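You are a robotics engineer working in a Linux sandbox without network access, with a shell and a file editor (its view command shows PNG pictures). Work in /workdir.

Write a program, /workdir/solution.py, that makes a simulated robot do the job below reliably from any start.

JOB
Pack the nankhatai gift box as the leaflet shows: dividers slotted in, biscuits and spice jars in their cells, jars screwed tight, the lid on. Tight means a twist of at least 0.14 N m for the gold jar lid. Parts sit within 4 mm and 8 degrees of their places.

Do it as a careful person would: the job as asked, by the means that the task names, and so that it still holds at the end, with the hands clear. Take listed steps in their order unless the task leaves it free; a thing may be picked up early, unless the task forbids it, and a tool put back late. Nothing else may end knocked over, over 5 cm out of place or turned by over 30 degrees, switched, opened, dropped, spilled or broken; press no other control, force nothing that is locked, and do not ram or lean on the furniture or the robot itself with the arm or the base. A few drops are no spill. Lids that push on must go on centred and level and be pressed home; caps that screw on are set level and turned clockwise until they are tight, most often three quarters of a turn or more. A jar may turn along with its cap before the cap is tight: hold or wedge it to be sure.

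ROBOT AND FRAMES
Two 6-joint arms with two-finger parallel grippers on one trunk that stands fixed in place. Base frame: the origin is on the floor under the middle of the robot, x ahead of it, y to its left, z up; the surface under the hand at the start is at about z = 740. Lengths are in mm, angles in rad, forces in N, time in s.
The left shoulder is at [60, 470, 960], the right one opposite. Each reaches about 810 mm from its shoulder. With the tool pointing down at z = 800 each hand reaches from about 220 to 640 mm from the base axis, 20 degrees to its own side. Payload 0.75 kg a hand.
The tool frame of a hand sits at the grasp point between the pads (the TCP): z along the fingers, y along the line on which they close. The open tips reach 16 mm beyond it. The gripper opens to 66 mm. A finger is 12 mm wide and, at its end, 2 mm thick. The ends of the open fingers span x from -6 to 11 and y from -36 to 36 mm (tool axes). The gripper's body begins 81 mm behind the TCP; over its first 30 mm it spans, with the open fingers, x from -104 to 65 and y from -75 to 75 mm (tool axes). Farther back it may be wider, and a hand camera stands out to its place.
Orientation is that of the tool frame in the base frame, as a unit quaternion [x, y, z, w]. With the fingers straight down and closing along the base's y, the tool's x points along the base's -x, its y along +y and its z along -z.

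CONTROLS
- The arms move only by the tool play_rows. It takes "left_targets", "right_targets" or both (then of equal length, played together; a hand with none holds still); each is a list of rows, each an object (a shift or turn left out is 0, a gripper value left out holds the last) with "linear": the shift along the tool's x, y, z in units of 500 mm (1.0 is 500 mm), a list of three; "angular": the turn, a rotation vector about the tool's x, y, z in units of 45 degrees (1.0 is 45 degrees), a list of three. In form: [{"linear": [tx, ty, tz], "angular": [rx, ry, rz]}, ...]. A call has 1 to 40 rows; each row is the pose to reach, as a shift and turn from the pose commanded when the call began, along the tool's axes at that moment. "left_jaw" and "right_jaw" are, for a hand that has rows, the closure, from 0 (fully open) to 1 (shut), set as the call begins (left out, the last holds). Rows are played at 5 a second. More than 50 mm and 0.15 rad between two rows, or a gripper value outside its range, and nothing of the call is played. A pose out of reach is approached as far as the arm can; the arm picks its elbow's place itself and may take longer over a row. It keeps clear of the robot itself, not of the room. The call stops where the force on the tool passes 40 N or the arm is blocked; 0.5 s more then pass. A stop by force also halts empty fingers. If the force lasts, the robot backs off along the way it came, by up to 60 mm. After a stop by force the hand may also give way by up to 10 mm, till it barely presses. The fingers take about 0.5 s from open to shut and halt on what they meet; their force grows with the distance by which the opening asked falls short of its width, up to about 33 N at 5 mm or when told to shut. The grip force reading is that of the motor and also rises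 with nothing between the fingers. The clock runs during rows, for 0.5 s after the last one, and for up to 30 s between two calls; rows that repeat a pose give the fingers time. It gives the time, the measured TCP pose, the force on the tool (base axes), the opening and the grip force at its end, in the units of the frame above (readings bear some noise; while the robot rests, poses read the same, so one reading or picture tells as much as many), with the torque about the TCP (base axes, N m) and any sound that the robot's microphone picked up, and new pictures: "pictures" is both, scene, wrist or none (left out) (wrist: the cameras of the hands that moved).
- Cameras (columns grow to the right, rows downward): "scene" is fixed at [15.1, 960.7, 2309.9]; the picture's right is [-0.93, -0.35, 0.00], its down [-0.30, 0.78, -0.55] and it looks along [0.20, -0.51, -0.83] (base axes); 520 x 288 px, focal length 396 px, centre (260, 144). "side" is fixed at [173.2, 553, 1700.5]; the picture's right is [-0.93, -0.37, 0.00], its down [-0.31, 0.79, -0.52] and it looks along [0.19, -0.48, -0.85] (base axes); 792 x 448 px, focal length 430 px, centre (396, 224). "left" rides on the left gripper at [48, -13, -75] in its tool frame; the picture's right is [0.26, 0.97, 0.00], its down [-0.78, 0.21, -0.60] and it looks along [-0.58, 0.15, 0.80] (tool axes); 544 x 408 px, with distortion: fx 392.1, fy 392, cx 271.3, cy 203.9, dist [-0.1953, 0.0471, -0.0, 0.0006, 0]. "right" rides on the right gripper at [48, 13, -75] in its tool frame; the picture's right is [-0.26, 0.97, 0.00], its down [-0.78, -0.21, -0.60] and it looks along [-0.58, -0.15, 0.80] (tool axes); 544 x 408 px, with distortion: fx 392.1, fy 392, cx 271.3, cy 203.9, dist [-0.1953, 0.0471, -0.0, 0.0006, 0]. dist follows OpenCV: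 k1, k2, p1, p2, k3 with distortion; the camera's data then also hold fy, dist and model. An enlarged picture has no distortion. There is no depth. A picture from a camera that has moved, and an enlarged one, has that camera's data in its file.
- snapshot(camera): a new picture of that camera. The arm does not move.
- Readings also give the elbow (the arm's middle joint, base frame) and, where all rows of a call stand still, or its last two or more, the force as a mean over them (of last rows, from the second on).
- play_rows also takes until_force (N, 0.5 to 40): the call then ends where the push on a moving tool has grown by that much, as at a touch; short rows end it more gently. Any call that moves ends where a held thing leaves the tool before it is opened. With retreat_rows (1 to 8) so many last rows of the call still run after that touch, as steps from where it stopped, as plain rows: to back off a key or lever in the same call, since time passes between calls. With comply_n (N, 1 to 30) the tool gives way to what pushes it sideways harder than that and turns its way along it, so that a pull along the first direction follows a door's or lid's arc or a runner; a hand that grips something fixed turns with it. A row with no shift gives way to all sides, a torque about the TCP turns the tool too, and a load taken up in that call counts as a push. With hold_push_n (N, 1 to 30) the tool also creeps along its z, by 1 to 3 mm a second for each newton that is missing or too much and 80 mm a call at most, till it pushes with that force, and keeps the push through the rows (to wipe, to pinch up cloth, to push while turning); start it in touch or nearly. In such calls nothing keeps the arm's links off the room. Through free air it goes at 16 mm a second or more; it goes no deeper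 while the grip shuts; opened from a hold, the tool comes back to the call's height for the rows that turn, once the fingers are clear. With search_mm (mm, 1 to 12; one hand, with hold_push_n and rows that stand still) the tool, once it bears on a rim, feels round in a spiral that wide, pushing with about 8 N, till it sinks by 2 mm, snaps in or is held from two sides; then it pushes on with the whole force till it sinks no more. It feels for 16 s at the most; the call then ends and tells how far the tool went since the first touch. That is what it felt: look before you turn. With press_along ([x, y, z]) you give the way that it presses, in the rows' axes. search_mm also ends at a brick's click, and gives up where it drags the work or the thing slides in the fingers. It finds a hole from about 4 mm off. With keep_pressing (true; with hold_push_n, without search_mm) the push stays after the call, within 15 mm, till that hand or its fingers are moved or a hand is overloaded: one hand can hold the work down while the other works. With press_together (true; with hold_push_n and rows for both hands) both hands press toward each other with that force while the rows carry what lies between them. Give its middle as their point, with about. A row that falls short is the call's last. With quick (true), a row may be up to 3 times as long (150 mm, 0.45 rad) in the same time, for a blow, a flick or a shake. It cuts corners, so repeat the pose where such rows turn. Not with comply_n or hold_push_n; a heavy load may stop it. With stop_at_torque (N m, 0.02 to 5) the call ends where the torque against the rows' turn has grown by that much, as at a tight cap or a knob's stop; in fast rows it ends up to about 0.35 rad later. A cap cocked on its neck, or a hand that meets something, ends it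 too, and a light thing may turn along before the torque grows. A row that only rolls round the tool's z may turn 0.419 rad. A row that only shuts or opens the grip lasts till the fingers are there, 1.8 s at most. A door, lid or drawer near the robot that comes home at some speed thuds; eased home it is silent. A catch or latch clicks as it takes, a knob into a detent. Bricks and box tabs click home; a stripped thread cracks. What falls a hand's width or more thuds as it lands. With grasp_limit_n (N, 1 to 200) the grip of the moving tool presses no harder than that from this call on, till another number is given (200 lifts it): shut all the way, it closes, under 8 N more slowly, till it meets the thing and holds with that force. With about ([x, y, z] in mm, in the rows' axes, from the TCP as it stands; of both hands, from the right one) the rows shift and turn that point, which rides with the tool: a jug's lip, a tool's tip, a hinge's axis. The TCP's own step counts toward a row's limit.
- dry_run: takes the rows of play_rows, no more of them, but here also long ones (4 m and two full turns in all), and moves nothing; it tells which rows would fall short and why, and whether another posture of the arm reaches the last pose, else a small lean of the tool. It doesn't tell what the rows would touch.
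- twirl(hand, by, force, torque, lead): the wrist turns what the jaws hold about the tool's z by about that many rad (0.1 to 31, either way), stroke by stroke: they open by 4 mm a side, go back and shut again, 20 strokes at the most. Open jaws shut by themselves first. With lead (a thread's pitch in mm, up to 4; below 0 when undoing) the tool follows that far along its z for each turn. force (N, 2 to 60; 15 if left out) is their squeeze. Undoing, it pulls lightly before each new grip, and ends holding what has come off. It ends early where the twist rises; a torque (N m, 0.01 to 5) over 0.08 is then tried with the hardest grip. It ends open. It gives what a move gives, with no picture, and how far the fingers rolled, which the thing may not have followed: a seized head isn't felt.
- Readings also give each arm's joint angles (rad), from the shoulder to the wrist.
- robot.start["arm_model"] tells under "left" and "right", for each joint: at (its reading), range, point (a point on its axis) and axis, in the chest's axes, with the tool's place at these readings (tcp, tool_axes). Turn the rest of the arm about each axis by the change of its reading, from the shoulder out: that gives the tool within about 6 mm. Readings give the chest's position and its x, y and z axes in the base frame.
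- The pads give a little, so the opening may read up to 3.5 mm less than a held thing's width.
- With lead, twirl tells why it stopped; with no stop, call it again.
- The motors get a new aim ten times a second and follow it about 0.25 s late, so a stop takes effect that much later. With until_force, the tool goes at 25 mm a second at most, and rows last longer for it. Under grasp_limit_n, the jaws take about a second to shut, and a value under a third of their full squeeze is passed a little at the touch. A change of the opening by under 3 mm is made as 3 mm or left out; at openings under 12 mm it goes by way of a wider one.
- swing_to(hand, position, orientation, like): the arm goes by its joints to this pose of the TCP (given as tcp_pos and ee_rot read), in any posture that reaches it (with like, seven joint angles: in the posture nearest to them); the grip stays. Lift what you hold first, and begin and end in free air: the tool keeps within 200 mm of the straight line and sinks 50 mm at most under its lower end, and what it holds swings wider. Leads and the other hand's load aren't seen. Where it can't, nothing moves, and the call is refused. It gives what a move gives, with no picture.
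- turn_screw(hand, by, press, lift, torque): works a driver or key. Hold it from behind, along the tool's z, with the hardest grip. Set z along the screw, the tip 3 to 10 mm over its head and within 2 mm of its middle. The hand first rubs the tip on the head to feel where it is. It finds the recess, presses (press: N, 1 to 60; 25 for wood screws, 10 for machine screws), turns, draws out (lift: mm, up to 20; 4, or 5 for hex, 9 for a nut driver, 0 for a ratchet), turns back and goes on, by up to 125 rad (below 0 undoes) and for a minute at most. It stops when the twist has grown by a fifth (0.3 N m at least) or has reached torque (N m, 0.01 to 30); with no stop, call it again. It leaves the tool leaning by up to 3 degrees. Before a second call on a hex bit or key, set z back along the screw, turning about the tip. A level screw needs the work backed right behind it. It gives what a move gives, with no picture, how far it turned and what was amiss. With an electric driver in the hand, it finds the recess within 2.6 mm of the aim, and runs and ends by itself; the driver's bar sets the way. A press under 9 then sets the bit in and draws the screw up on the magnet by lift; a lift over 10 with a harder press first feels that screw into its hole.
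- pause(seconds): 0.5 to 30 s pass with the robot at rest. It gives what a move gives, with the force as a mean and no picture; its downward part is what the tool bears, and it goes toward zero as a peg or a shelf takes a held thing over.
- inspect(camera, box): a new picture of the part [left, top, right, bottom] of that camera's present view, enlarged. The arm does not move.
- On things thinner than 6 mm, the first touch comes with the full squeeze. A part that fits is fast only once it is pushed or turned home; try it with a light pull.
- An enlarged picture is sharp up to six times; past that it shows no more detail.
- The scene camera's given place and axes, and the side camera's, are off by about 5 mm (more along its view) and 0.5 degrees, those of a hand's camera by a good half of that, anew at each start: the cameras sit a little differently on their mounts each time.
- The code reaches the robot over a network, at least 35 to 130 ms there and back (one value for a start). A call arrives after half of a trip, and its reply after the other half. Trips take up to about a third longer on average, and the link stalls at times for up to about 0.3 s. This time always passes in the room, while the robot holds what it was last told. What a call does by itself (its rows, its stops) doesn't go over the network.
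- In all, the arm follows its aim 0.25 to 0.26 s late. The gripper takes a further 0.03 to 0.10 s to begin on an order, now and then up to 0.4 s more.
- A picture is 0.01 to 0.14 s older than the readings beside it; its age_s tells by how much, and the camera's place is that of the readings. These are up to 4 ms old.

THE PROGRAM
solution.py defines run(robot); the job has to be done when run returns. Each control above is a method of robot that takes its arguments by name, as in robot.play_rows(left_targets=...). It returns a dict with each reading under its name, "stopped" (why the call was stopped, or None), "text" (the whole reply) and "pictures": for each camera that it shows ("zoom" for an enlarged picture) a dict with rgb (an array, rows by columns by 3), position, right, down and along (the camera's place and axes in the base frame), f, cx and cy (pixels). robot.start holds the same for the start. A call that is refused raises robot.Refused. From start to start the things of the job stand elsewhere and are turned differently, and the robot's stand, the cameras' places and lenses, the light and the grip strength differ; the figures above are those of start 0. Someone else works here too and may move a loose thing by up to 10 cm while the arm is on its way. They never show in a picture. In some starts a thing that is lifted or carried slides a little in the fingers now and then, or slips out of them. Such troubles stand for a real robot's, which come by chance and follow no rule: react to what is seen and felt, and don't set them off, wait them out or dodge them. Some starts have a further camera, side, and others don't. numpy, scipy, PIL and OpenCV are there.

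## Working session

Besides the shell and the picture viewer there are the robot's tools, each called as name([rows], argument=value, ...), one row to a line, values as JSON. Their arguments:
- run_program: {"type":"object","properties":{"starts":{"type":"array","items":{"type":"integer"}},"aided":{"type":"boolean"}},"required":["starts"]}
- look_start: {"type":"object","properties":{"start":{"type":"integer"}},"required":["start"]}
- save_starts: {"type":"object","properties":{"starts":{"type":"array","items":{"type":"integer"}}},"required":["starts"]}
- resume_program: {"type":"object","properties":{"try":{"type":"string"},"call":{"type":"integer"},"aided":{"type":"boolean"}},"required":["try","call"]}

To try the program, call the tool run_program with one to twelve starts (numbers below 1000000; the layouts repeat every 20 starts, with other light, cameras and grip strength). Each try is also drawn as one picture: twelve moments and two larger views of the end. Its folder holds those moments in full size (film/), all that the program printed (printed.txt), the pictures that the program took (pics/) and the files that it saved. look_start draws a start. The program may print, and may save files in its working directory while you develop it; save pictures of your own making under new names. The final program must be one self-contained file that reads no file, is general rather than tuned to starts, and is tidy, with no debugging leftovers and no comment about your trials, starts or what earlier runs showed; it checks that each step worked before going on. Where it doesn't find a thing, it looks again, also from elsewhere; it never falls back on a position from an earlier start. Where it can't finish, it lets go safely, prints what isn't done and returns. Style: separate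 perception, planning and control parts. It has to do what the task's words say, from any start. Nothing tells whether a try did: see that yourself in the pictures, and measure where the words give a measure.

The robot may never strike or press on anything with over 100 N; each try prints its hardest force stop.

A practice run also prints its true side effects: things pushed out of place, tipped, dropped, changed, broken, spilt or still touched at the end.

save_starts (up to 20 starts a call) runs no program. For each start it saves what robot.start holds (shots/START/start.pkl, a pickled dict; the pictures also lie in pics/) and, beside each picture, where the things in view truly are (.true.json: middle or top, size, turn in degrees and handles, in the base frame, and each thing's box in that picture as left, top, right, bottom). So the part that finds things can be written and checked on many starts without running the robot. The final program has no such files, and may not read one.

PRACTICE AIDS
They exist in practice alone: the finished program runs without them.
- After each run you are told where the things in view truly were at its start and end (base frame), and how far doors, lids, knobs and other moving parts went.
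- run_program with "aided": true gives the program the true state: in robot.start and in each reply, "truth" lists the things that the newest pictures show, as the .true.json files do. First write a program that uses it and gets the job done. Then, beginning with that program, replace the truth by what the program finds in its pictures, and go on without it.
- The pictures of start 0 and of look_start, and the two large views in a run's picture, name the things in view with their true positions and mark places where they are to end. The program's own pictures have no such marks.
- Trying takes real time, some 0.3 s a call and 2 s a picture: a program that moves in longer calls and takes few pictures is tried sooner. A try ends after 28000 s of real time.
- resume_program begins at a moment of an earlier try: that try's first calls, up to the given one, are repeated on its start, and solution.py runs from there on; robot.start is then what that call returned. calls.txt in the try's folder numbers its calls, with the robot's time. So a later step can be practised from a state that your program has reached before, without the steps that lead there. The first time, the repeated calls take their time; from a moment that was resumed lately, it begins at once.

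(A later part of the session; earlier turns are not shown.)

```bash
cd /workdir; cat src/a_geom.py src/b_vision.py src/e_calib.py
```

```text
"""Packs the nankhatai gift box in the order of its leaflet.

The hands calibrate themselves on the box, find the parts with their cameras,
and look at every part before, while and after they carry it.
Lengths are in mm; a pose is a 4 x 4 matrix in the base frame.
"""
import itertools
from dataclasses import dataclass, replace

import cv2
import numpy as np
from scipy import ndimage, sparse
from scipy.optimize import least_squares
from scipy.spatial import ConvexHull
from scipy.spatial.transform import Rotation

# =============================================================================
# Geometry
# =============================================================================

DEG = np.pi / 180
EX, EY, EZ = np.eye(3)


def turn(rotvec):
    return Rotation.from_rotvec(rotvec).as_matrix()


def rotvec(matrix):
    return Rotation.from_matrix(matrix[:3, :3]).as_rotvec()


def about(axis):
    """The function that gives the rotations about this axis for one angle or many."""
    cross = np.cross(np.eye(3), axis)
    square = cross @ cross

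    def rotation(angle):
        angle = np.asarray(angle, float)[..., None, None]
        return np.eye(3) + np.sin(angle) * cross + (1 - np.cos(angle)) * square
    return rotation


rot_x, rot_y, rot_z = map(about, np.eye(3))


def pose(position=(0, 0, 0), rotation=np.eye(3)):
    out = np.zeros(np.broadcast_shapes(np.shape(position)[:-1], rotation.shape[:-2]) + (4, 4))
    out[..., :3, :3], out[..., :3, 3], out[..., 3, 3] = rotation, position, 1
    return out


def flat_pose(x, y, z, yaw=0.0):
    return pose(np.stack(np.broadcast_arrays(x, y, z), -1), rot_z(yaw))


def inverse(a):
    return pose(-a[:3, :3].T @ a[:3, 3], a[:3, :3].T)


def apply(a, points):
    return np.asarray(points, float) @ a[:3, :3].T + a[:3, 3]


def apply_each(poses, points):
    return points @ np.swapaxes(poses[..., :3, :3], -1, -2) + poses[..., None, :3, 3]


def shifted(a, shift):
    return pose(a[..., :3, 3] + shift, a[..., :3, :3])


def nudged(a, step):
    """The pose shifted by step[:3] and turned about its own origin by step[3:] (base axes)."""
    return pose(a[:3, 3] + step[:3], turn(step[3:]) @ a[:3, :3])


def difference(a, b):
    """The step that nudges b to a."""
    return np.r_[a[:3, 3] - b[:3, 3], rotvec(a[:3, :3] @ b[:3, :3].T)]


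def is_slight(step, shift, angle):
    return norm(step[:3]) < shift and norm(step[3:]) < angle


def yaw_of(a):
    return np.arctan2(a[..., 1, 0] - a[..., 0, 1], a[..., 0, 0] + a[..., 1, 1])


def tilt_of(a):
    return np.arccos(np.minimum(1.0, abs(a[..., 2, 2])))


def facing_like(a, b):
    """The pose, or the same turned half round, whichever has its x axis nearer to that of b."""
    return a if a[:3, 0] @ b[:3, 0] >= 0 else a @ flat_pose(0, 0, 0, np.pi)


def wrapped(angle, period=2 * np.pi):
    return (angle + period / 2) % period - period / 2


def norm(v):
    return np.linalg.norm(v, axis=-1)


def unit(v):
    return v / np.maximum(norm(v), 1e-9)[..., None]


def grid(*axes):
    """Every combination of these values, one in each row."""
    return np.stack(np.meshgrid(*axes, indexing="ij"), -1).reshape(-1, len(axes)).astype(float)


def aligning(a, b):
    """The least rotation that takes the direction a to the direction b."""
    axis = np.cross(a, b)
    return turn(unit(axis) * np.arctan2(norm(axis), a @ b))


def orthonormal(matrix):
    u, _, v = np.linalg.svd(matrix)
    return u @ v


TOOL_DOWN = rot_y(np.pi)


class Kinematics:
    """Closed-form kinematics with the lengths of robot.start["arm_model"]; both arms' angles count the same way."""

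    def __init__(self, start, side):
        model = start["arm_model"][side]
        joints = np.any(model["axis"], 1)
        points = np.array(model["point"])[joints] + start["chest position"]
        sense = np.sign(model["axis"][0][2]) ** np.array([1, 0, 0, 1, 0, 1])
        self.limits = np.sort(np.array(model["range"])[joints] * sense[:, None], 1)
        self.shoulder = points[1]
        upper = points[2] - points[1]
        self.upper = norm(upper)
        self.crank = np.arctan2(norm(upper[:2]) * np.sign(upper[:2] @ (points[4] - points[1])[:2]),
                                upper[2]) - model["at"][1]
        self.fore = norm(points[4] - points[2])
        self.hand = norm(np.add(model["tcp"], start["chest position"]) - points[4])

    def forward(self, joints):
        q = np.moveaxis(joints, -1, 0)
        swing = rot_z(q[0])
        fore = swing @ rot_y(q[1] + q[2])
        tool = fore @ rot_z(q[3]) @ rot_y(q[4]) @ rot_z(q[5])
        upper = swing @ rot_y(q[1] + self.crank)
        return pose(self.shoulder + self.upper * upper[..., 2] + self.fore * fore[..., 2]
                    + self.hand * tool[..., 2], tool)

    def inverse(self, tool, least_bend=0.0):
        """Joint angles with the elbow up and the wrist bent down; past its reach the arm falls short."""
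        wrist = tool[..., :3, 3] - self.hand * tool[..., :3, 2] - self.shoulder
        heading = np.arctan2(wrist[..., 1], wrist[..., 0])
        bend = np.arccos(np.clip((norm(wrist) ** 2 - self.upper ** 2 - self.fore ** 2)
                                 / (2 * self.upper * self.fore), -1, np.cos(least_bend)))
        upper = (np.arctan2(norm(wrist[..., :2]), wrist[..., 2])
                 - np.arctan2(self.fore * np.sin(bend), self.upper + self.fore * np.cos(bend)))
        m = rot_y(-upper - bend) @ rot_z(-heading) @ tool[..., :3, :3]
        return np.stack([heading, upper - self.crank, bend + self.crank, np.arctan2(m[..., 1, 2], m[..., 0, 2]),
                         np.arccos(np.clip(m[..., 2, 2], -1, 1)), np.arctan2(m[..., 2, 1], -m[..., 2, 0])], -1)


# =============================================================================
# Perception: pictures and the fitting of outlines to them
# =============================================================================

def tones(rgb):
    """Redness, yellowness and brightness as logarithms: their steps don't depend on the light."""
    log = np.log(np.asarray(rgb, np.float32) + 4)
    return np.stack([log[..., 0] - log[..., 1], log[..., 1] - log[..., 2], log.mean(-1)], -1)


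def sample(image, pixels):
    grid = pixels.reshape(len(pixels), -1, 2).astype(np.float32)
    out = cv2.remap(image, grid, None, cv2.INTER_LINEAR, borderMode=cv2.BORDER_REPLICATE)
    return out.reshape(pixels.shape[:-1] + image.shape[2:])


class Picture:
    """A picture with the true pose of its camera and a mask of what the fingers hide."""

    def __init__(self, shot, camera, cast=np.zeros(3, np.float32)):
        self.camera = camera
        self.rgb = shot["rgb"].astype(np.float32)
        self.tones = tones(cv2.GaussianBlur(self.rgb, (0, 0), 0.7)) - cast
        self.size = np.array(self.rgb.shape[1::-1])
        self.focal = np.array([shot["f"], shot.get("fy", shot["f"])])
        self.centre = np.array([shot["cx"], shot["cy"]]) - 0.5
        self.dist = np.array(shot.get("dist", np.zeros(5)))
        self.hidden = np.zeros(self.rgb.shape[:2], np.uint8)

    def project(self, points):
        local = (np.asarray(points, float) - self.camera[:3, 3]) @ self.camera[:3, :3]
        flat = local[..., :2] / np.maximum(local[..., 2:], 1.0)
        x, y = flat[..., 0], flat[..., 1]
        k1, k2, p1, p2, k3 = self.dist
        r2 = np.minimum(x * x + y * y, 1.5)
        gain = 1 + r2 * (k1 + r2 * (k2 + r2 * k3))
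        bent = np.stack([x * gain + 2 * p1 * x * y + p2 * (r2 + 2 * x * x),
                         y * gain + 2 * p2 * x * y + p1 * (r2 + 2 * y * y)], -1)
        return bent * self.focal + self.centre

    def shows(self, pixels, margin=3):
        inside = np.all((pixels > margin) & (pixels < self.size - 1 - margin), -1)
        index = np.clip(pixels, 0, self.size - 1).astype(int)
        return inside & (self.hidden[index[..., 1], index[..., 0]] == 0)

    def hide(self, points, margin=3):
        """Masks the convex body with these corners."""
        hull = cv2.convexHull(np.clip(self.project(points), -4000, 4000).astype(np.int32))
        cv2.fillConvexPoly(self.hidden, hull, 1)
        cv2.polylines(self.hidden, [hull], True, 1, 2 * margin)


ANY = np.zeros(3)
ROUGHNESS = 0.45
RADIAL = np.array([rot_z(angle)[:, 0] for angle in np.arange(48) * np.pi / 24])


class Outline:
    """Points on a part's visible edges, in its own frame.

    Each has the edge's direction, the way across it and the step in tones that is
    expected that way (zero where any step will do).
    """

    def __init__(self, spacing=6.0):
        self.rows, self.spacing = [], np.clip(spacing, 2.0, 6.0)

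    def add(self, points, along, across, step):
        self.rows.append(np.stack(np.broadcast_arrays(points, along, across, step), 1).astype(float))

    def line(self, a, b, across, step, spacing=None, along=None):
        count = max(2, int(round(norm(b - a) / (spacing or self.spacing))))
        points = a + np.outer((np.arange(count) + 0.5) / count, b - a)
        self.add(points, unit(b - a if along is None else along), across, step)

    def ring(self, radius, height, step, keep=slice(None)):
        """A level circle; keep picks some of its points."""
        self.add(radius * RADIAL[keep] + height * EZ, np.cross(EZ, RADIAL[keep]), RADIAL[keep], step)

    def contour(self, eye, core, first, second, rounding):
        """What stands out against the background of a rounded edge between two square faces."""
        core, first, second = np.broadcast_arrays(core, first, second)
        along = np.cross(first, second)
        normal = unit(np.cross(along, core - eye))
        a, b = (normal * first).sum(1), (normal * second).sum(1)
        keep = a * b > 0
        normal = (normal * np.sign(a)[:, None])[keep]
        self.add(core[keep] + rounding * normal, along[keep], normal, ANY)

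    def include(self, outline, at, eye):
        """Adds the outline of another part that has this pose in this one's frame."""
        self.add(*outline(apply(inverse(at), eye)).arrays(at))

    def arrays(self, part_pose):
        rows = np.concatenate(self.rows)
        rotation = part_pose[:3, :3].T
        return apply(part_pose, rows[:, 0]), rows[:, 1] @ rotation, rows[:, 2] @ rotation, rows[:, 3]


@dataclass
class Block:
    """A cuboid, with rounded upright edges, that stands for a thing in checks of sight and clearance."""
    pose: np.ndarray
    half: np.ndarray
    rounding: float = 0.0

    def cuts(self, eye, points):
        """Which lines of sight from the eye to the points pass through the block."""
        local = inverse(self.pose)
        start = apply(local, eye)
        way = apply(local, points) - start
        way = np.where(abs(way) < 1e-6, 1e-6, way)
        a, b = (-self.half - start) / way, (self.half - start) / way
        enter, leave = np.minimum(a, b).max(1), np.maximum(a, b).min(1)
        return (enter < leave) & (leave > 0) & (enter < 1 - 1.0 / norm(way))

    def aside(self, points):
        """How far the points lie beside the block, whatever their height; below 0 within it."""
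        flat = abs((points - self.pose[:3, 3]) @ self.pose[:3, :2]) - self.half[:2] + self.rounding
        return norm(np.maximum(flat, 0)) + np.minimum(flat.max(-1), 0) - self.rounding

    def distance(self, points):
        side, above = self.aside(points), abs((points - self.pose[:3, 3]) @ self.pose[:3, 2]) - self.half[2]
        return np.hypot(np.maximum(side, 0), np.maximum(above, 0)) + np.minimum(np.maximum(side, above), 0)

    def faces(self, spacing):
        """Points all over its top and its bottom."""
        xs, ys = (np.linspace(-half, half, int(2 * half / spacing) + 2) for half in self.half[:2])
        return apply(self.pose, grid(xs, ys, (-self.half[2], self.half[2])))


def find_edges(picture, pixels, normals, steps, reach):
    """Distance along each normal to the best edge within reach pixels, and whether there is one."""
    offsets = np.arange(-reach - 3, reach + 3.01, 0.5)
    sideways = np.stack([normals[:, 1], -normals[:, 0]], 1)
    grid = (pixels[:, None, None] + offsets[None, :, None, None] * normals[:, None, None]
            + np.array([-1, 0, 1])[None, None, :, None] * sideways[:, None, None])
    profile = sample(picture.tones, grid).mean(2)
    change = profile[:, 6:] - profile[:, :-6]
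    size = (steps ** 2).sum(1)[:, None]
    strength = np.where(size > 0, (change * steps[:, None]).sum(2) / np.maximum(size, 1e-6),
                        norm(change * [3.5, 3.5, 2.5]))[:, 3:-3]
    near = offsets[6:-6]
    peak = strength >= ndimage.maximum_filter1d(strength, 5, axis=1)
    best = (np.minimum(strength, 1.2) * peak * (1 - 0.4 * (near / (reach + 1)) ** 2)).argmax(1)
    rows = np.arange(len(pixels))
    colours = sample(picture.rgb, grid).mean(2)[rows[:, None], best[:, None] + np.arange(1, 12)]
    span = colours[:, -1] - colours[:, 0]
    mix = ((colours - colours[:, :1]) * span[:, None]).sum(2) / ((span ** 2).sum(1)[:, None] + 1e-6)
    distance = near[best] + 2.75 - 0.5 * np.clip(mix, 0, 1).sum(1)
    found = (strength[rows, best] > 0.3) & picture.shows(pixels + distance[:, None] * normals, 2)
    return distance, found


@dataclass
class Fit:
    """A part's fitted pose, the information behind it and how much of its outline matched."""
    pose: np.ndarray
    information: np.ndarray
    matched: int
    seen: int
    weakest: float  # the share that matched among the edges across the level direction in which it is least

    @property
    def share(self):
        return self.matched / max(self.seen, 1)

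    @property
    def merit(self):
        return self.matched * self.share

    def good(self, share, count):
        return self.share >= share and self.matched >= count


def edge_equations(picture, outline, part_pose, reach, blocks):
    """Linear equations for the nudge that lays the outline on the picture's edges, and which have found an edge.

    Their unit, and that of reach, is a pixel or the outlines' own roughness, whichever is larger.
    """
    eye = picture.camera[:3, 3]
    points, along, across, steps = outline(apply(inverse(part_pose), eye)).arrays(part_pose)
    pixels = picture.project(points)
    seen = picture.shows(pixels)
    for block in blocks:
        seen &= ~block.cuts(eye, points)
    if not seen.any():
        return np.zeros((0, 6)), np.zeros(0), np.zeros(0, bool)
    points, along, across, steps, pixels = (a[seen] for a in (points, along, across, steps, pixels))
    slope = (picture.project(points[:, None] + 0.1 * np.eye(3)) - pixels[:, None]) * 10
    tangent = unit(np.einsum("ni,nij->nj", along, slope))
    normals = np.stack([-tangent[:, 1], tangent[:, 0]], 1)
    normals *= np.where(np.einsum("ni,nij,nj->n", across, slope, normals) < 0, -1, 1)[:, None]
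    grain = max(1.0, ROUGHNESS * picture.focal[0] / np.median(norm(points - eye)))
    distance, found = find_edges(picture, pixels, normals, steps, round(reach * grain))
    gain = np.einsum("nij,nj->ni", slope, normals) / grain
    return np.hstack([gain, np.cross(points - part_pose[:3, 3], gain)]), distance / grain, found


def fit_outline(pictures, outline, guess, spread, reaches=(10, 6, 3, 2), blocks=(), start=None, axes=np.eye(3)):
    """Fits a part's pose to pictures. spread (mm, rad, along these axes) says how far it may be from the guess."""
    frame = np.kron(np.eye(2), axes)
    prior = frame / np.square(spread) @ frame.T
    current = guess if start is None else start
    for reach in reaches:
        parts = [edge_equations(p, outline, current, reach, blocks) for p in pictures]
        gain, distance, found = map(np.concatenate, zip(*parts))
        off, step = difference(current, guess), np.zeros(6)
        for scale in np.geomspace(reach, max(0.5, reach / 6), 6):
            weight = found / (1 + ((distance - gain @ step) / scale) ** 2) / max(1.0, scale ** 2)
            information = (gain.T * weight) @ gain
            step = np.linalg.solve(information + prior, (gain.T * weight) @ distance - prior @ off)
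        current = nudged(current, step)
    matches, ways = found & (abs(distance - gain @ step) < 1.2), unit(gain[:, :2])
    shares = np.linalg.eigvals(np.linalg.solve(ways.T @ ways + 2 * np.eye(2), ways[matches].T @ ways[matches]))
    return Fit(current, information, int(matches.sum()), len(found), shares.real.min())


# =============================================================================
# Perception: where a hand truly is
# =============================================================================

class HandModel:
    """Turns a hand's readings into its true pose and that of its camera.

    The errors are: an offset in each joint, a shift and turn of the whole arm, and a
    shift and turn of the camera on its mount. They are fitted to pictures of the box.
    """
    SPREAD = np.r_[np.array([1.2, 0.8, 0.8, 3, 1.2, 2.5]) * DEG, [4] * 3, [0.4 * DEG] * 3, [3] * 3, [0.3 * DEG] * 3]

    def __init__(self, kinematics, reading, shot):
        self.kinematics = kinematics
        self.given_mount = inverse(reading) @ camera_reading(shot)
        self.pivot = pose((420, 0, TABLE))
        self.set_errors(np.zeros(len(self.SPREAD)))

    def set_errors(self, errors):
        self.errors = errors
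        values = errors * self.SPREAD
        self.offsets = values[:6]
        self.base = nudged(self.pivot, values[6:12]) @ inverse(self.pivot)
        self.mount = nudged(self.given_mount, values[12:])

    def tool(self, joints):
        return self.base @ self.kinematics.forward(joints + self.offsets)

    def joints(self, tool):
        return self.kinematics.inverse(inverse(self.base) @ tool, least_bend=0.1) - self.offsets


def camera_reading(shot):
    return pose(shot["position"], orthonormal(np.stack([shot["right"], shot["down"], shot["along"]], 1)))


class Calibration:
    """Fits both hands' errors, and the box's place, to sightings of the box while it stands still."""
    FLOOR = np.diag(np.r_[[0.25] * 3, [0.07 * DEG] * 3] ** 2)
    SURPRISE = 70.0

    def __init__(self, models, box):
        self.models = models
        self.sightings = []
        self.cost = 0.0
        self.use(np.r_[np.zeros(len(models) * len(HandModel.SPREAD)), box[:2, 3], yaw_of(box) * 100])

    def use(self, unknowns):
        self.unknowns = unknowns
        for model, errors in zip(self.models, np.split(unknowns[:-3], len(self.models))):
            model.set_errors(errors)
        self.box = flat_pose(*unknowns[-3:-1], TABLE, unknowns[-1] / 100)

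    def residuals(self, unknowns):
        self.use(unknowns)
        misfit = np.array([whitening @ difference(model.tool(joints) @ model.mount @ seen, self.box)
                           for model, joints, seen, whitening in self.sightings])
        return np.r_[(misfit / (1 + (norm(misfit)[:, None] / 8) ** 2) ** 0.25).ravel(), unknowns[:-3]]

    def add(self, model, joints, picture, fit):
        """Takes in a sighting, unless it disagrees with those before it."""
        covariance = np.linalg.inv(fit.information + np.diag([1e-3] * 3 + [10] * 3)) * 2 + self.FLOOR
        whitening = np.linalg.cholesky(np.linalg.inv(covariance)).T
        self.sightings.append((model, joints, inverse(picture.camera) @ fit.pose, whitening))
        before = self.unknowns
        result = least_squares(self.residuals, before, x_scale="jac", max_nfev=12)
        agrees = 2 * result.cost - self.cost < self.SURPRISE
        if agrees:
            self.cost = 2 * result.cost
        else:
            self.sightings.pop()
        self.use(result.x if agrees else before)
        return agrees
```

```bash
cd /workdir; cat src/dev.py; cat lg.sh sub.py show.py; cat lib4.py | head -80
```

```text
# ---- development aids
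import pickle, time, os, sys, builtins, functools
np.set_printoptions(precision=1,suppress=True,linewidth=200)
def fmt(d): return '['+' '.join('%.1f'%v for v in np.r_[d[:3],d[3:]/DEG])+']'
class D: dz=np.zeros(3); truth=None; n=0; f=None; last=None; tag=[]; fits=[]; npic=0; t=0
_print=print
def log(*a): D.log.write(' '.join(str(x) for x in a)+'\n'); D.log.flush()
def print(*a): _print(*a); log('***',*a)
class Log:
    def __init__(s,robot): s._r=robot; s.start=robot.start; s.Refused=robot.Refused
    def __getattr__(s,n):
        def f(**kw):
            r=getattr(s._r,n)(**kw); D.n+=1; D.t=r.get('t',D.t)
            if 't' in r: D.last=r
            if 'truth' in r: D.truth=r['truth']
            extra=[l for l in r['text'].split('\n') if not l.startswith(('left_','right_','t:','chest','pictures','truth','taken','left joints','right joints'))]
            if r['stopped'] or extra: log('   !!',D.n,r['stopped'],extra)
            return r
        return f
def _named():
    g={k:v for k,v in globals().items() if isinstance(v,(Kind,Shape,Grip,type)) and getattr(v,'__module__',None)==Kind.__module__}
    g.update({'STEP%d'%i:s for i,s in enumerate(STEPS)}); return g
def dumps(o):
    import io; names={id(v):k for k,v in _named().items()}; f=io.BytesIO()
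    p=type('P',(pickle.Pickler,),{'persistent_id':lambda s,o:'robot' if isinstance(o,Log) else names.get(id(o))})(f); p.dump(o); return f.getvalue()
def loads(b,robot=None):
    import io; g=_named(); g['robot']=robot
    return type('U',(pickle.Unpickler,),{'persistent_load':lambda s,p:g[p]})(io.BytesIO(b)).load()
def wrap(owner,name,after=None,before=None):
    raw=owner[name] if isinstance(owner,dict) else owner.__dict__[name]; static=isinstance(raw,staticmethod); fn=raw.__func__ if static else raw
    def w(*a,**k):
        D.tag.append(name)
        try:
            b=before(*a,**k) if before else None
            r=fn(*a,**k)
        finally: D.tag.pop()
        if after: after(r,b,*a,**k)
        return r
    if isinstance(owner,dict): owner[name]=w
    else: setattr(owner,name,staticmethod(w) if static else w)
G=globals()
def _pic(p,_,arm):
    D.npic+=1; q=dict(rgb=cv2.imencode('.jpg',p.rgb.astype(np.uint8),[1,97,cv2.IMWRITE_JPEG_SAMPLING_FACTOR,cv2.IMWRITE_JPEG_SAMPLING_FACTOR_444])[1].tobytes(),f=p.focal[0],fy=p.focal[1],cx=p.centre[0]+.5,cy=p.centre[1]+.5,dist=p.dist)
    pickle.dump((D.npic,'/'.join(D.tag),arm.side,q,p.camera,arm.cast.copy(),arm.tool,arm.gap,dumps((D.packer.scene,arm.load))),D.f); D.f.flush()
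    if D.truth: pickle.dump((D.npic,D.truth),D.tf); D.tf.flush()
D.all=[]
def _fit(r,*a,**k): D.all.append(r); D.fit=r
def fs(): return '%d/%d'%(D.fit.matched,D.fit.seen)
def install():
    Packer.PATIENCE=4
    wrap(Arm,'picture',_pic); wrap(G,'fit_outline',_fit)
    for n in ('look_closely','find_box','measure','check_box','grasp','lift','nudge','put','line_up','survey','follow_traces','recover','tighten'): wrap(Scout if n in Scout.__dict__ else Packer,n)
    wrap(Scout,'sight_box',lambda r,_,s,arm,c,v: log('  p%d sight'%D.npic,arm.side,fs(),r is not None,'cost %.0f'%c.cost))
    wrap(G,'search_box',lambda r,*a: log('  p%d search_box'%D.npic,r and ('%d/%d'%(r.matched,r.seen),r.pose[:3,3],round(yaw_of(r.pose)/DEG))))
    wrap(G,'fit_resting',lambda r,_,ps,shape,spot,*a: 'take_stock' in D.tag or log('  p%d resting %d/%d'%(D.npic,r.matched,r.seen),fmt(difference(r.pose@pose(shape.middle*EZ),spot)),'z %.1f'%r.pose[2,3]))
    wrap(Scene,'take_stock',lambda r,b,s,p: log('  p%d stock'%D.npic,[(t.kind.name[:6],*t.pose[:3,3].round().astype(int).tolist(),round(tilt_of(t.pose)/DEG)) for t in s.things if t not in b],'missing',[k.name for k in KINDS if s.missing(k)]),lambda s,p:list(s.things))
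    wrap(Scene,'refit_box',lambda r,b,s,*a,**k: log('  p%d box'%D.npic,fs(),'w%.2f'%D.fit.weakest,fmt(difference(D.fit.pose,b)),'' if r else 'BAD'),lambda s,*a,**k:s.box)
    def _refit(r,b,s,t,*a):
        f='%d/%d'%(r.matched,r.seen); bad='' if t.shape.is_clear(r) else 'BAD'
        if t.packed:
            at=inverse(s.box)@(r.pose if bad else t.pose); d=min((difference(at,p) for p in s.place_for(t.packed)@t.shape.alike),key=lambda d:norm(d[3:]))
            log('    p%d in box'%D.npic,t.kind.name,f,fmt(d),'moved',(r.pose-b)[:2,3],bad,'' if s.is_in_place(t) else 'OFF')
        else: log('  p%d refit'%D.npic,t.kind.name,f,fmt(difference(r.pose if bad else t.pose,b)),bad)
    wrap(Scene,'refit',_refit,lambda s,t,*a:t.pose)
    wrap(G,'refit_hold',lambda r,_,p,tool,shape,hold: log('  p%d held'%D.npic,*['%d/%d'%(f.matched,f.seen) for f in D.all],fmt(difference(inverse(r),inverse(hold))),'BAD' if r is hold else ''),lambda *a: D.all.clear())
    wrap(Arm,'move',lambda r,_,arm,T,*a,**k: set(D.tag)&{'lower','grasp','lift','nudge','tighten','slide_box'} and log('     move c%d'%D.n,fmt(difference(arm.tool,T)),'e%.2f'%arm.joints[2],'tilt %.0f'%(tilt_of(T)/DEG),'gap',arm.gap))
    def _press(r,b,arm,T,f,roll=0):
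        if roll: D.dz=(arm.tool-T)[:3,3]; D.gap=arm.gap
        else: log('     press',f,fmt(difference(arm.tool,T)),D.last[arm.side+'_ft_force'])
    wrap(Arm,'press',_press)
    def _follow(r,b,arm,path,touch=False,**k): D.ff.append((arm.side,'/'.join(D.tag),touch,arm.load and arm.load.thing.kind.name,b,np.array(path[-3:]),D.cmd,D.drag,arm.joints.copy()))
    def _play(r,b,arm,*a,**k): D.cmd,D.drag=arm.command.copy(),arm.drag.copy()
    D.ff=[]; wrap(Arm,'play',_play); wrap(Arm,'follow',_follow,lambda arm,*a,**k:(arm.joints.copy(),arm.command.copy(),arm.drag.copy()))
    wrap(Arm,'wiggle',lambda r,b,arm,T: log('     wiggle',fmt(difference(arm.tool,T))))
    wrap(Arm,'shut',lambda r,b,arm,g: log('     shut c%d'%D.n,arm.gap,fmt(difference(arm.tool,b))),lambda arm,g:arm.tool)
    wrap(Arm,'twist',lambda r,_,arm: D.fits.append('%.0f'%(r*100)))
    def _stroke(r,b,s,arm,axis): log('     stroke',r,D.dz,'q%.2f'%arm.joints[5],'gap',arm.gap,':',' '.join(D.fits)); D.fits.clear()
    wrap(Packer,'stroke',_stroke)
    wrap(Packer,'lower',lambda r,_,arm,place: log('  lower %.1f'%r,fmt(difference(arm.tool@inverse(arm.load.hold),place))))
    wrap(Packer,'slide_box',None,lambda s,arm,sl: log('SLIDE',arm.side,sl.path[0][:2,3],round(yaw_of(sl.path[0])/DEG),'->',sl.path[-1][:2,3],round(yaw_of(sl.path[-1])/DEG),len(sl.path)))
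    def _do(s,step):
        pickle.dump((D.n,D.npic,dumps(s)),D.ck); D.ck.flush(); log('STEP',STEPS.index(step),step.name,'call',D.n,'t %.0f'%D.t,'real %.0f'%(time.time()-D.t0))
    wrap(Packer,'do',None,_do)
    wrap(Scout,'locate',None,lambda s,arm,t: log('  locate',arm.side,t.kind.name,t.pose[:3,3]))
    def _init(r,_,s,robot):
        D.packer=s
        if RESUME:
            f=open('/workdir/runs/%s/ck.pkl'%RESUME[0],'rb')
            while D.n!=RESUME[1]: D.n,D.npic,b=pickle.load(f)
            s.__dict__.update(loads(b,robot).__dict__); s.explore=lambda:None; del s.__dict__['explore']; Scout.explore=lambda s:None
    wrap(Scout,'__init__',_init)
RESUME=None
_run=run
def run(robot):
    D.f=open('pics.pkl','wb'); D.ck=open('ck.pkl','wb'); D.tf=open('truth.pkl','wb'); D.log=open('dev.txt','w'); D.t0=time.time(); install()
    if RESUME:
        st=pickle.load(open('/workdir/shots/0/start.pkl','rb')); robot.start.setdefault('arm_model',st['arm_model']); robot.start['pictures']=st['pictures']
    try: _run(Log(robot))
    finally: pickle.dump(D.ff,open('ff.pkl','wb'))
    log('END calls',D.n,'pics',D.npic,'t %.0f'%D.t,'real %.0f'%(time.time()-D.t0))
#!/bin/bash
# lg.sh run from to : compact log between two patterns
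sed -n "/$2/,/$3/p" runs/$1/dev.txt | grep -v "in box.*moved \[ *-\?0\.[0-9]* *-\?0\.[0-9]* *\]  $" | grep -v " sight " | sed 's/^ *//; s/ gap [0-9.]*$//; s/the commanded pose.*//' | cut -c1-${4:-170}
import os; os.chdir('/workdir')
def sub(f,a,b,n=1):
    f='src/'+[x for x in os.listdir('src') if x.startswith(f) and x.endswith('.py')][0]
    s=open(f).read(); assert s.count(a)>=1,(f,a); assert n==0 or s.count(a)==1,('many',f,a); open(f,'w').write(s.replace(a,b))
def between(f,a,b,new):
    f='src/'+[x for x in os.listdir('src') if x.startswith(f) and x.endswith('.py')][0]
    s=open(f).read(); i=s.index(a); j=s.index(b,i) if b else len(s); open(f,'w').write(s[:i]+new+s[j:])
from lib4 import *
r=sys.argv[1]; R=raw(int(r) if r.isdigit() else r); ns=[int(x) for x in sys.argv[2:]]
sheet([overlay(getpic(R[n]),1.5 if len(ns)<=4 else 1) for n in ns],2 if len(ns)<=4 else 3)
import pickle,cv2,numpy as np,glob,time,io,sys
exec(''.join(open(f'/workdir/src/{n}.py').read() for n in ('a_geom','b_vision','c_parts','d_find','e_calib','f_scene','g_plan','h_arm','i_job')))
from mont import mont
np.set_printoptions(precision=1,suppress=True,linewidth=200)
_l=open('/workdir/lib2.py').read(); exec(_l[_l.index('def ray'):_l.index('def log(')])
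def fmt(d): return '['+' '.join('%.1f'%v for v in np.r_[d[:3],d[3:]/DEG])+']'
def loads(b):
    g=dict(globals()); g.update({'STEP%d'%i:s for i,s in enumerate(STEPS)}); g['robot']=None
    return type('U',(pickle.Unpickler,),{'persistent_load':lambda s,p:g[p]})(io.BytesIO(b)).load()
def rundir(r): return glob.glob('/workdir/runs/%03d_*'%r)[0] if isinstance(r,int) else '/workdir/runs/'+r
def raw(r):
    f=open(rundir(r)+'/pics.pkl','rb'); out={}
    while 1:
        try: v=pickle.load(f); out[v[0]]=v
        except EOFError: return out
def getpic(v):
    n,tag,side,q,cam,cast,tool,gap,st=v; q=dict(q); q['rgb']=cv2.imdecode(np.frombuffer(q['rgb'],np.uint8),1)
    p=Picture(q,cam,cast); p.n=n; p.tag=tag; p.side=side; p.tool=tool; p.gap=gap; p.scene,p.load=loads(st); return fingers(p)
def overlay(p,k=1.5,things=True):
    sc=p.scene; im=draw(p,box_outline,sc.box if sc.box is not None else np.eye(4),k,col=(255,255,0))
    for t in sc.things if things else []:
        P=p.tool@inverse(p.load.hold) if p.load and p.load.thing is t else t.pose
        if (P[:3,3]-p.camera[:3,3])@p.camera[:3,2]>30: draw(p,t.shape.outline,P,k,im,(0,255,0))
    cv2.putText(im,str(p.n),(5,20),0,.7,(0,255,255),2); return im
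def sheet(ims,cols,name='v/o.png'):
    h=max(i.shape[0] for i in ims); w=max(i.shape[1] for i in ims); rows=-(-len(ims)//cols); out=np.zeros((rows*h,cols*w,3),np.uint8)
    for i,m in enumerate(ims): out[i//cols*h:i//cols*h+m.shape[0],i%cols*w:i%cols*w+m.shape[1]]=m
    cv2.imwrite('/workdir/'+name,out)
```

```bash
cd /workdir; grep -n "\*\*\*\|^STEP\|SLIDE\|!!" runs/038_start138/dev.txt | cut -c1-200; cat runs/038_start138/printed.txt | tail -20
```

```text
26:STEP 1 long divider in its place call 86 t 132 real 322
27:SLIDE left [593.   78.1] -90 -> [440.  90.] -100 16
30:*** Trouble: the left hand has shut to 0.0 mm instead of 8 mm.
34:STEP 0 long divider in its place call 103 t 190 real 411
35:SLIDE left [653.8  92.7] -90 -> [430.  70.] -80 24
59:STEP 1 long divider in its place call 136 t 275 real 560
81:STEP 3 short divider in its place call 160 t 326 real 649
99:STEP 2 short divider in its place call 180 t 366 real 711
119:STEP 4 saffron jar in its place call 202 t 402 real 756
137:STEP 5 pistachio jar in its place call 222 t 434 real 792
156:STEP 6 clove jar in its place call 243 t 475 real 839
178:STEP 7 lid on the saffron jar call 265 t 512 real 880
204:STEP 8 lid on the pistachio jar call 290 t 547 real 925
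231:STEP 9 lid on the clove jar call 316 t 586 real 973
255:STEP 10 saffron jar screwed tight call 339 t 620 real 1017
275:STEP 11 pistachio jar screwed tight call 393 t 708 real 1193
294:STEP 12 clove jar screwed tight call 444 t 789 real 1342
295:SLIDE left [431.4  70.4] -81 -> [410.  30.] -180 16
324:STEP 15 cardamom biscuit in its place call 505 t 896 real 1523
343:STEP 14 rose biscuit in its place call 524 t 926 real 1564
369:STEP 13 cocoa biscuit in its place call 548 t 963 real 1613
392:STEP 18 cocoa biscuit in its place call 568 t 994 real 1652
393:SLIDE left [416.1  33.7] -179 -> [410.  70.] -30 21
407:*** The rose biscuit isn't in its place.
436:STEP 14 rose biscuit in its place call 609 t 1077 real 1752
456:STEP 16 cardamom biscuit in its place call 625 t 1105 real 1785
482:STEP 17 rose biscuit in its place call 647 t 1141 real 1833
511:STEP 19 box lid in its place call 670 t 1175 real 1885
534:STEP 19 box lid in its place call 695 t 1215 real 1946
548:   !! 710 stopped in row 3 (left hand): the force on the tool passed its limit at 40 N (the readings are from after the stop); the commanded pose is now the measured one ['stops so far: 1, the har
549:*** Trouble: the left arm stopped: stopped in row 3 (left hand): the force on the tool passed its limit at 40 N (the readings are from after the stop); the commanded pose is now the measured one.
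550:   !! 711 None ['stops so far: 1, the hardest at 40 N']
551:   !! 712 None ['stops so far: 1, the hardest at 40 N']
552:   !! 713 None ['stops so far: 1, the hardest at 40 N']
553:   !! 714 None ['stops so far: 1, the hardest at 40 N']
554:   !! 715 None ['stops so far: 1, the hardest at 40 N']
555:   !! 716 None ['stops so far: 1, the hardest at 40 N']
556:   !! 717 None ['stops so far: 1, the hardest at 40 N']
557:   !! 718 None ['stops so far: 1, the hardest at 40 N']
559:   !! 720 None ['stops so far: 1, the hardest at 40 N']
561:   !! 722 None ['stops so far: 1, the hardest at 40 N']
563:   !! 724 None ['stops so far: 1, the hardest at 40 N']
565:   !! 726 None ['stops so far: 1, the hardest at 40 N']
567:   !! 728 None ['stops so far: 1, the hardest at 40 N']
569:*** More trouble: the box is not to be found.
570:   !! 730 None ['stops so far: 1, the hardest at 40 N']
571:*** Not done: box lid in its place.
Trouble: the left hand has shut to 0.0 mm instead of 8 mm.
The rose biscuit isn't in its place.
Trouble: the left arm stopped: stopped in row 3 (left hand): the force on the tool passed its limit at 40 N (the readings are from after the stop); the commanded pose is now the measured one.
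More trouble: the box is not to be found.
Not done: box lid in its place.
```

```bash
cd /workdir; grep -n "\*\*\*\|^STEP\|SLIDE\|!!" runs/038_start127/dev.txt | cut -c1-200; cat runs/038_start127/printed.txt | tail -20
```

```text
25:STEP 1 long divider in its place call 86 t 138 real 311
45:STEP 0 long divider in its place call 109 t 211 real 471
63:STEP 3 short divider in its place call 129 t 265 real 564
82:STEP 2 short divider in its place call 150 t 324 real 670
102:STEP 4 saffron jar in its place call 172 t 378 real 757
122:STEP 6 clove jar in its place call 194 t 413 real 799
139:*** The clove jar has caught on something.
152:STEP 5 pistachio jar in its place call 225 t 469 real 870
172:STEP 8 lid on the pistachio jar call 245 t 503 real 909
194:STEP 7 lid on the saffron jar call 266 t 545 real 958
203:*** Trouble: the jar lid is no longer where it was.
209:STEP 7 lid on the saffron jar call 284 t 567 real 986
236:STEP 9 lid on the clove jar call 313 t 618 real 1050
258:STEP 10 saffron jar screwed tight call 334 t 654 real 1092
278:STEP 11 pistachio jar screwed tight call 381 t 737 real 1246
296:STEP 12 clove jar screwed tight call 425 t 818 real 1387
297:SLIDE left [464.7 115. ] -95 -> [320.  80.] -180 16
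331:*** The clove jar isn't in its place.
332:STEP 6 clove jar in its place call 491 t 933 real 1606
346:STEP 15 cardamom biscuit in its place call 504 t 949 real 1630
368:STEP 14 rose biscuit in its place call 527 t 994 real 1685
392:STEP 13 cocoa biscuit in its place call 550 t 1044 real 1748
420:STEP 18 cocoa biscuit in its place call 575 t 1091 real 1809
421:SLIDE left [321.3  76. ] 178 -> [320.  80.] 0 30
435:*** The cardamom biscuit isn't in its place.
465:STEP 15 cardamom biscuit in its place call 618 t 1184 real 1952
483:STEP 16 cardamom biscuit in its place call 632 t 1210 real 1981
509:STEP 17 rose biscuit in its place call 654 t 1245 real 2025
544:*** The rose biscuit isn't in its place.
545:*** Not done: rose biscuit in its place; box lid in its place.
The clove jar has caught on something.
Trouble: the jar lid is no longer where it was.
The clove jar isn't in its place.
The cardamom biscuit isn't in its place.
The rose biscuit isn't in its place.
Not done: rose biscuit in its place; box lid in its place.
```

```bash
cd /workdir; sed -n 24,36p runs/038_start138/dev.txt | cut -c1-220; sed -n 505,575p runs/038_start138/dev.txt | grep -v "stops so far: 1, the hardest at 40 N'\]$" | cut -c1-200
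```

```text
  p41 box 310/331 w0.88 [0.4 -0.2 -0.0 -0.0 -0.1 -0.0] 
  p41 stock [('saffro', 613, 502, 742, 6), ('pistac', 497, 227, 747, 17), ('cardam', 509, -383, 740, 0), ('long d', 616, 354, 747, 0), ('long d', 576, 353, 748, 0), ('jar li', 423, 501, 742, 0), ('jar li', 406, 251, 747,
STEP 1 long divider in its place call 86 t 132 real 322
SLIDE left [593.   78.1] -90 -> [440.  90.] -100 16
  p42 box 261/294 w0.74 [0.4 -0.4 0.4 -0.1 0.1 -0.1] 
     move c91 [0.1 0.6 0.3 -0.1 0.0 0.2] e1.03 tilt 0 gap 20.0
*** Trouble: the left hand has shut to 0.0 mm instead of 8 mm.
  p43 box 83/328 w0.14 [-11.5 15.0 0.5 -0.0 -0.1 0.1] BAD
  p44 search_box ('315/344', array([652.9,  93.2, 740.9]), -90)
  p45 box 309/343 w0.83 [0.9 -0.5 -0.4 0.0 -0.1 -0.2] 
STEP 0 long divider in its place call 103 t 190 real 411
SLIDE left [653.8  92.7] -90 -> [430.  70.] -80 24
  p46 box 302/307 w0.94 [-0.3 0.5 0.2 0.0 -0.0 0.2] 
    p138 in box cocoa biscuit 39/93 [1.5 2.7 -0.0 0.0 -0.0 0.1] moved [1.1 0.4]  OFF
  p139 box 254/291 w0.85 [-0.7 -0.1 0.1 0.1 -0.0 0.0] 
    p139 in box cocoa biscuit 45/93 [0.9 2.0 -0.0 0.0 -0.0 0.1] moved [-0.9 -0.2]  
    p139 in box cocoa biscuit 20/45 [1.2 -0.9 -0.0 0.0 0.0 0.3] moved [-0.1 -0.3]  
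    p139 in box rose biscuit 59/96 [0.1 1.9 0.0 -0.0 -0.0 -0.2] moved [1.5 1.6]  
    p139 in box clove jar 77/89 [0.1 1.7 0.0 -0.0 -0.0 1.9] moved [0.3 0.6]  
STEP 19 box lid in its place call 670 t 1175 real 1885
  locate right box lid [ 640.4 -146.7  749.3]
  p140 resting 229/255 [1.5 0.3 -1.8 -1.8 1.8 -0.1] z 747.6
  p141 refit box lid 118/165 [-0.9 0.0 0.7 -0.3 0.0 0.0] 
     move c675 [0.3 1.3 0.9 -0.0 -0.2 0.2] e0.82 tilt 27 gap 46.7
     move c676 [-0.8 -1.4 0.1 -0.0 0.1 -0.1] e0.86 tilt 27 gap 46.7
     shut c677 22.8 [0.3 0.1 -0.2 0.0 -0.1 0.0]
     move c678 [-1.2 -1.5 -10.2 -0.2 0.8 -0.1] e0.84 tilt 27 gap 22.8
     move c679 [-0.9 -0.9 -1.1 -0.1 0.3 -0.1] e0.83 tilt 27 gap 22.8
  p142 held 76/90 79/92 15/111 78/93 80/92 80/92 [-0.3 0.6 -0.3 0.0 -0.7 -0.4] 
  p142 box 95/154 w0.47 [-0.3 0.5 -0.4 -0.1 -0.1 -0.2] 
     move c682 [1.7 -0.0 1.5 -0.1 0.0 -0.2] e0.99 tilt 29 gap 22.8
     move c683 [1.1 -0.5 -2.2 0.1 -0.2 -0.0] e1.00 tilt 29 gap 22.8
     move c684 [0.4 -1.1 -1.2 -0.3 0.1 -0.2] e1.00 tilt 29 gap 22.8
     move c685 [-0.3 0.7 5.2 0.6 -0.2 0.1] e1.02 tilt 29 gap 22.8
     move c686 [0.1 1.9 6.9 0.6 -0.6 0.4] e1.02 tilt 29 gap 22.8
     wiggle [-0.1 -0.4 5.0 0.3 -0.2 0.1]
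     move c688 [0.1 0.1 5.5 0.2 -0.3 0.2] e1.02 tilt 29 gap 22.8
     press 18 [-3.0 -7.5 -3.7 -2.4 -0.4 1.3] [11.4, 14.8, 18.9]
     press 18 [-3.0 -7.4 -4.2 -2.2 -0.5 1.1] [5.1, 4.6, 29.5]
  lower -4.3 [-2.3 -10.4 -4.3 -2.2 -0.5 1.1]
  locate right box lid [408.5  55.  746.3]
  p143 resting 224/235 [0.7 5.9 0.9 0.0 -0.0 -1.4] z 747.2
STEP 19 box lid in its place call 695 t 1215 real 1946
  locate left box lid [409.2  61.  747.2]
  p144 resting 208/224 [-0.2 -0.3 -0.4 -0.0 0.0 -0.2] z 746.7
  p145 box 82/150 w0.51 [-1.5 -4.7 -2.3 -0.3 0.1 -0.3] BAD
  p145 refit box lid 119/144 [-0.6 0.2 0.4 -0.1 0.3 -0.3] 
     move c701 [0.4 1.2 -1.5 -0.2 -0.1 0.2] e1.12 tilt 0 gap 45.1
     move c702 [-0.1 0.2 1.4 -0.0 0.0 0.2] e1.13 tilt 0 gap 45.1
     shut c703 22.3 [0.1 0.3 -1.0 0.3 -0.1 -0.1]
     move c704 [-0.6 1.3 -8.7 1.0 0.6 -0.1] e1.09 tilt 0 gap 22.3
  p146 held 89/97 88/97 89/98 89/98 88/97 89/97 [-0.3 -0.0 -0.1 -0.0 -0.4 -0.3] 
  p146 box 111/171 w0.60 [-1.8 -2.7 -0.4 0.1 -0.1 -0.3] 
     move c707 [-0.1 0.6 -2.0 -0.1 0.1 -0.1] e1.10 tilt 1 gap 22.3
     move c708 [1.4 -0.1 0.0 0.1 -0.1 -0.1] e1.10 tilt 1 gap 22.3
     move c709 [1.3 -0.6 2.1 -0.0 -0.2 -0.0] e1.11 tilt 1 gap 22.3
   !! 710 stopped in row 3 (left hand): the force on the tool passed its limit at 40 N (the readings are from after the stop); the commanded pose is now the measured one ['stops so far: 1, the hardest
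*** Trouble: the left arm stopped: stopped in row 3 (left hand): the force on the tool passed its limit at 40 N (the readings are from after the stop); the commanded pose is now the measured one.
  p147 box 176/454 w0.37 [0.8 -1.5 1.6 -0.1 -0.2 -0.6] BAD
  p148 search_box None
  p149 box 168/479 w0.33 [3.7 1.4 -1.0 -0.2 0.1 -0.4] BAD
  p150 search_box None
  p151 box 164/457 w0.20 [-0.5 -4.8 -2.4 0.1 -0.1 -0.2] BAD
  p152 search_box None
*** More trouble: the box is not to be found.
*** Not done: box lid in its place.
END calls 730 pics 152 t 1271 real 2023
```

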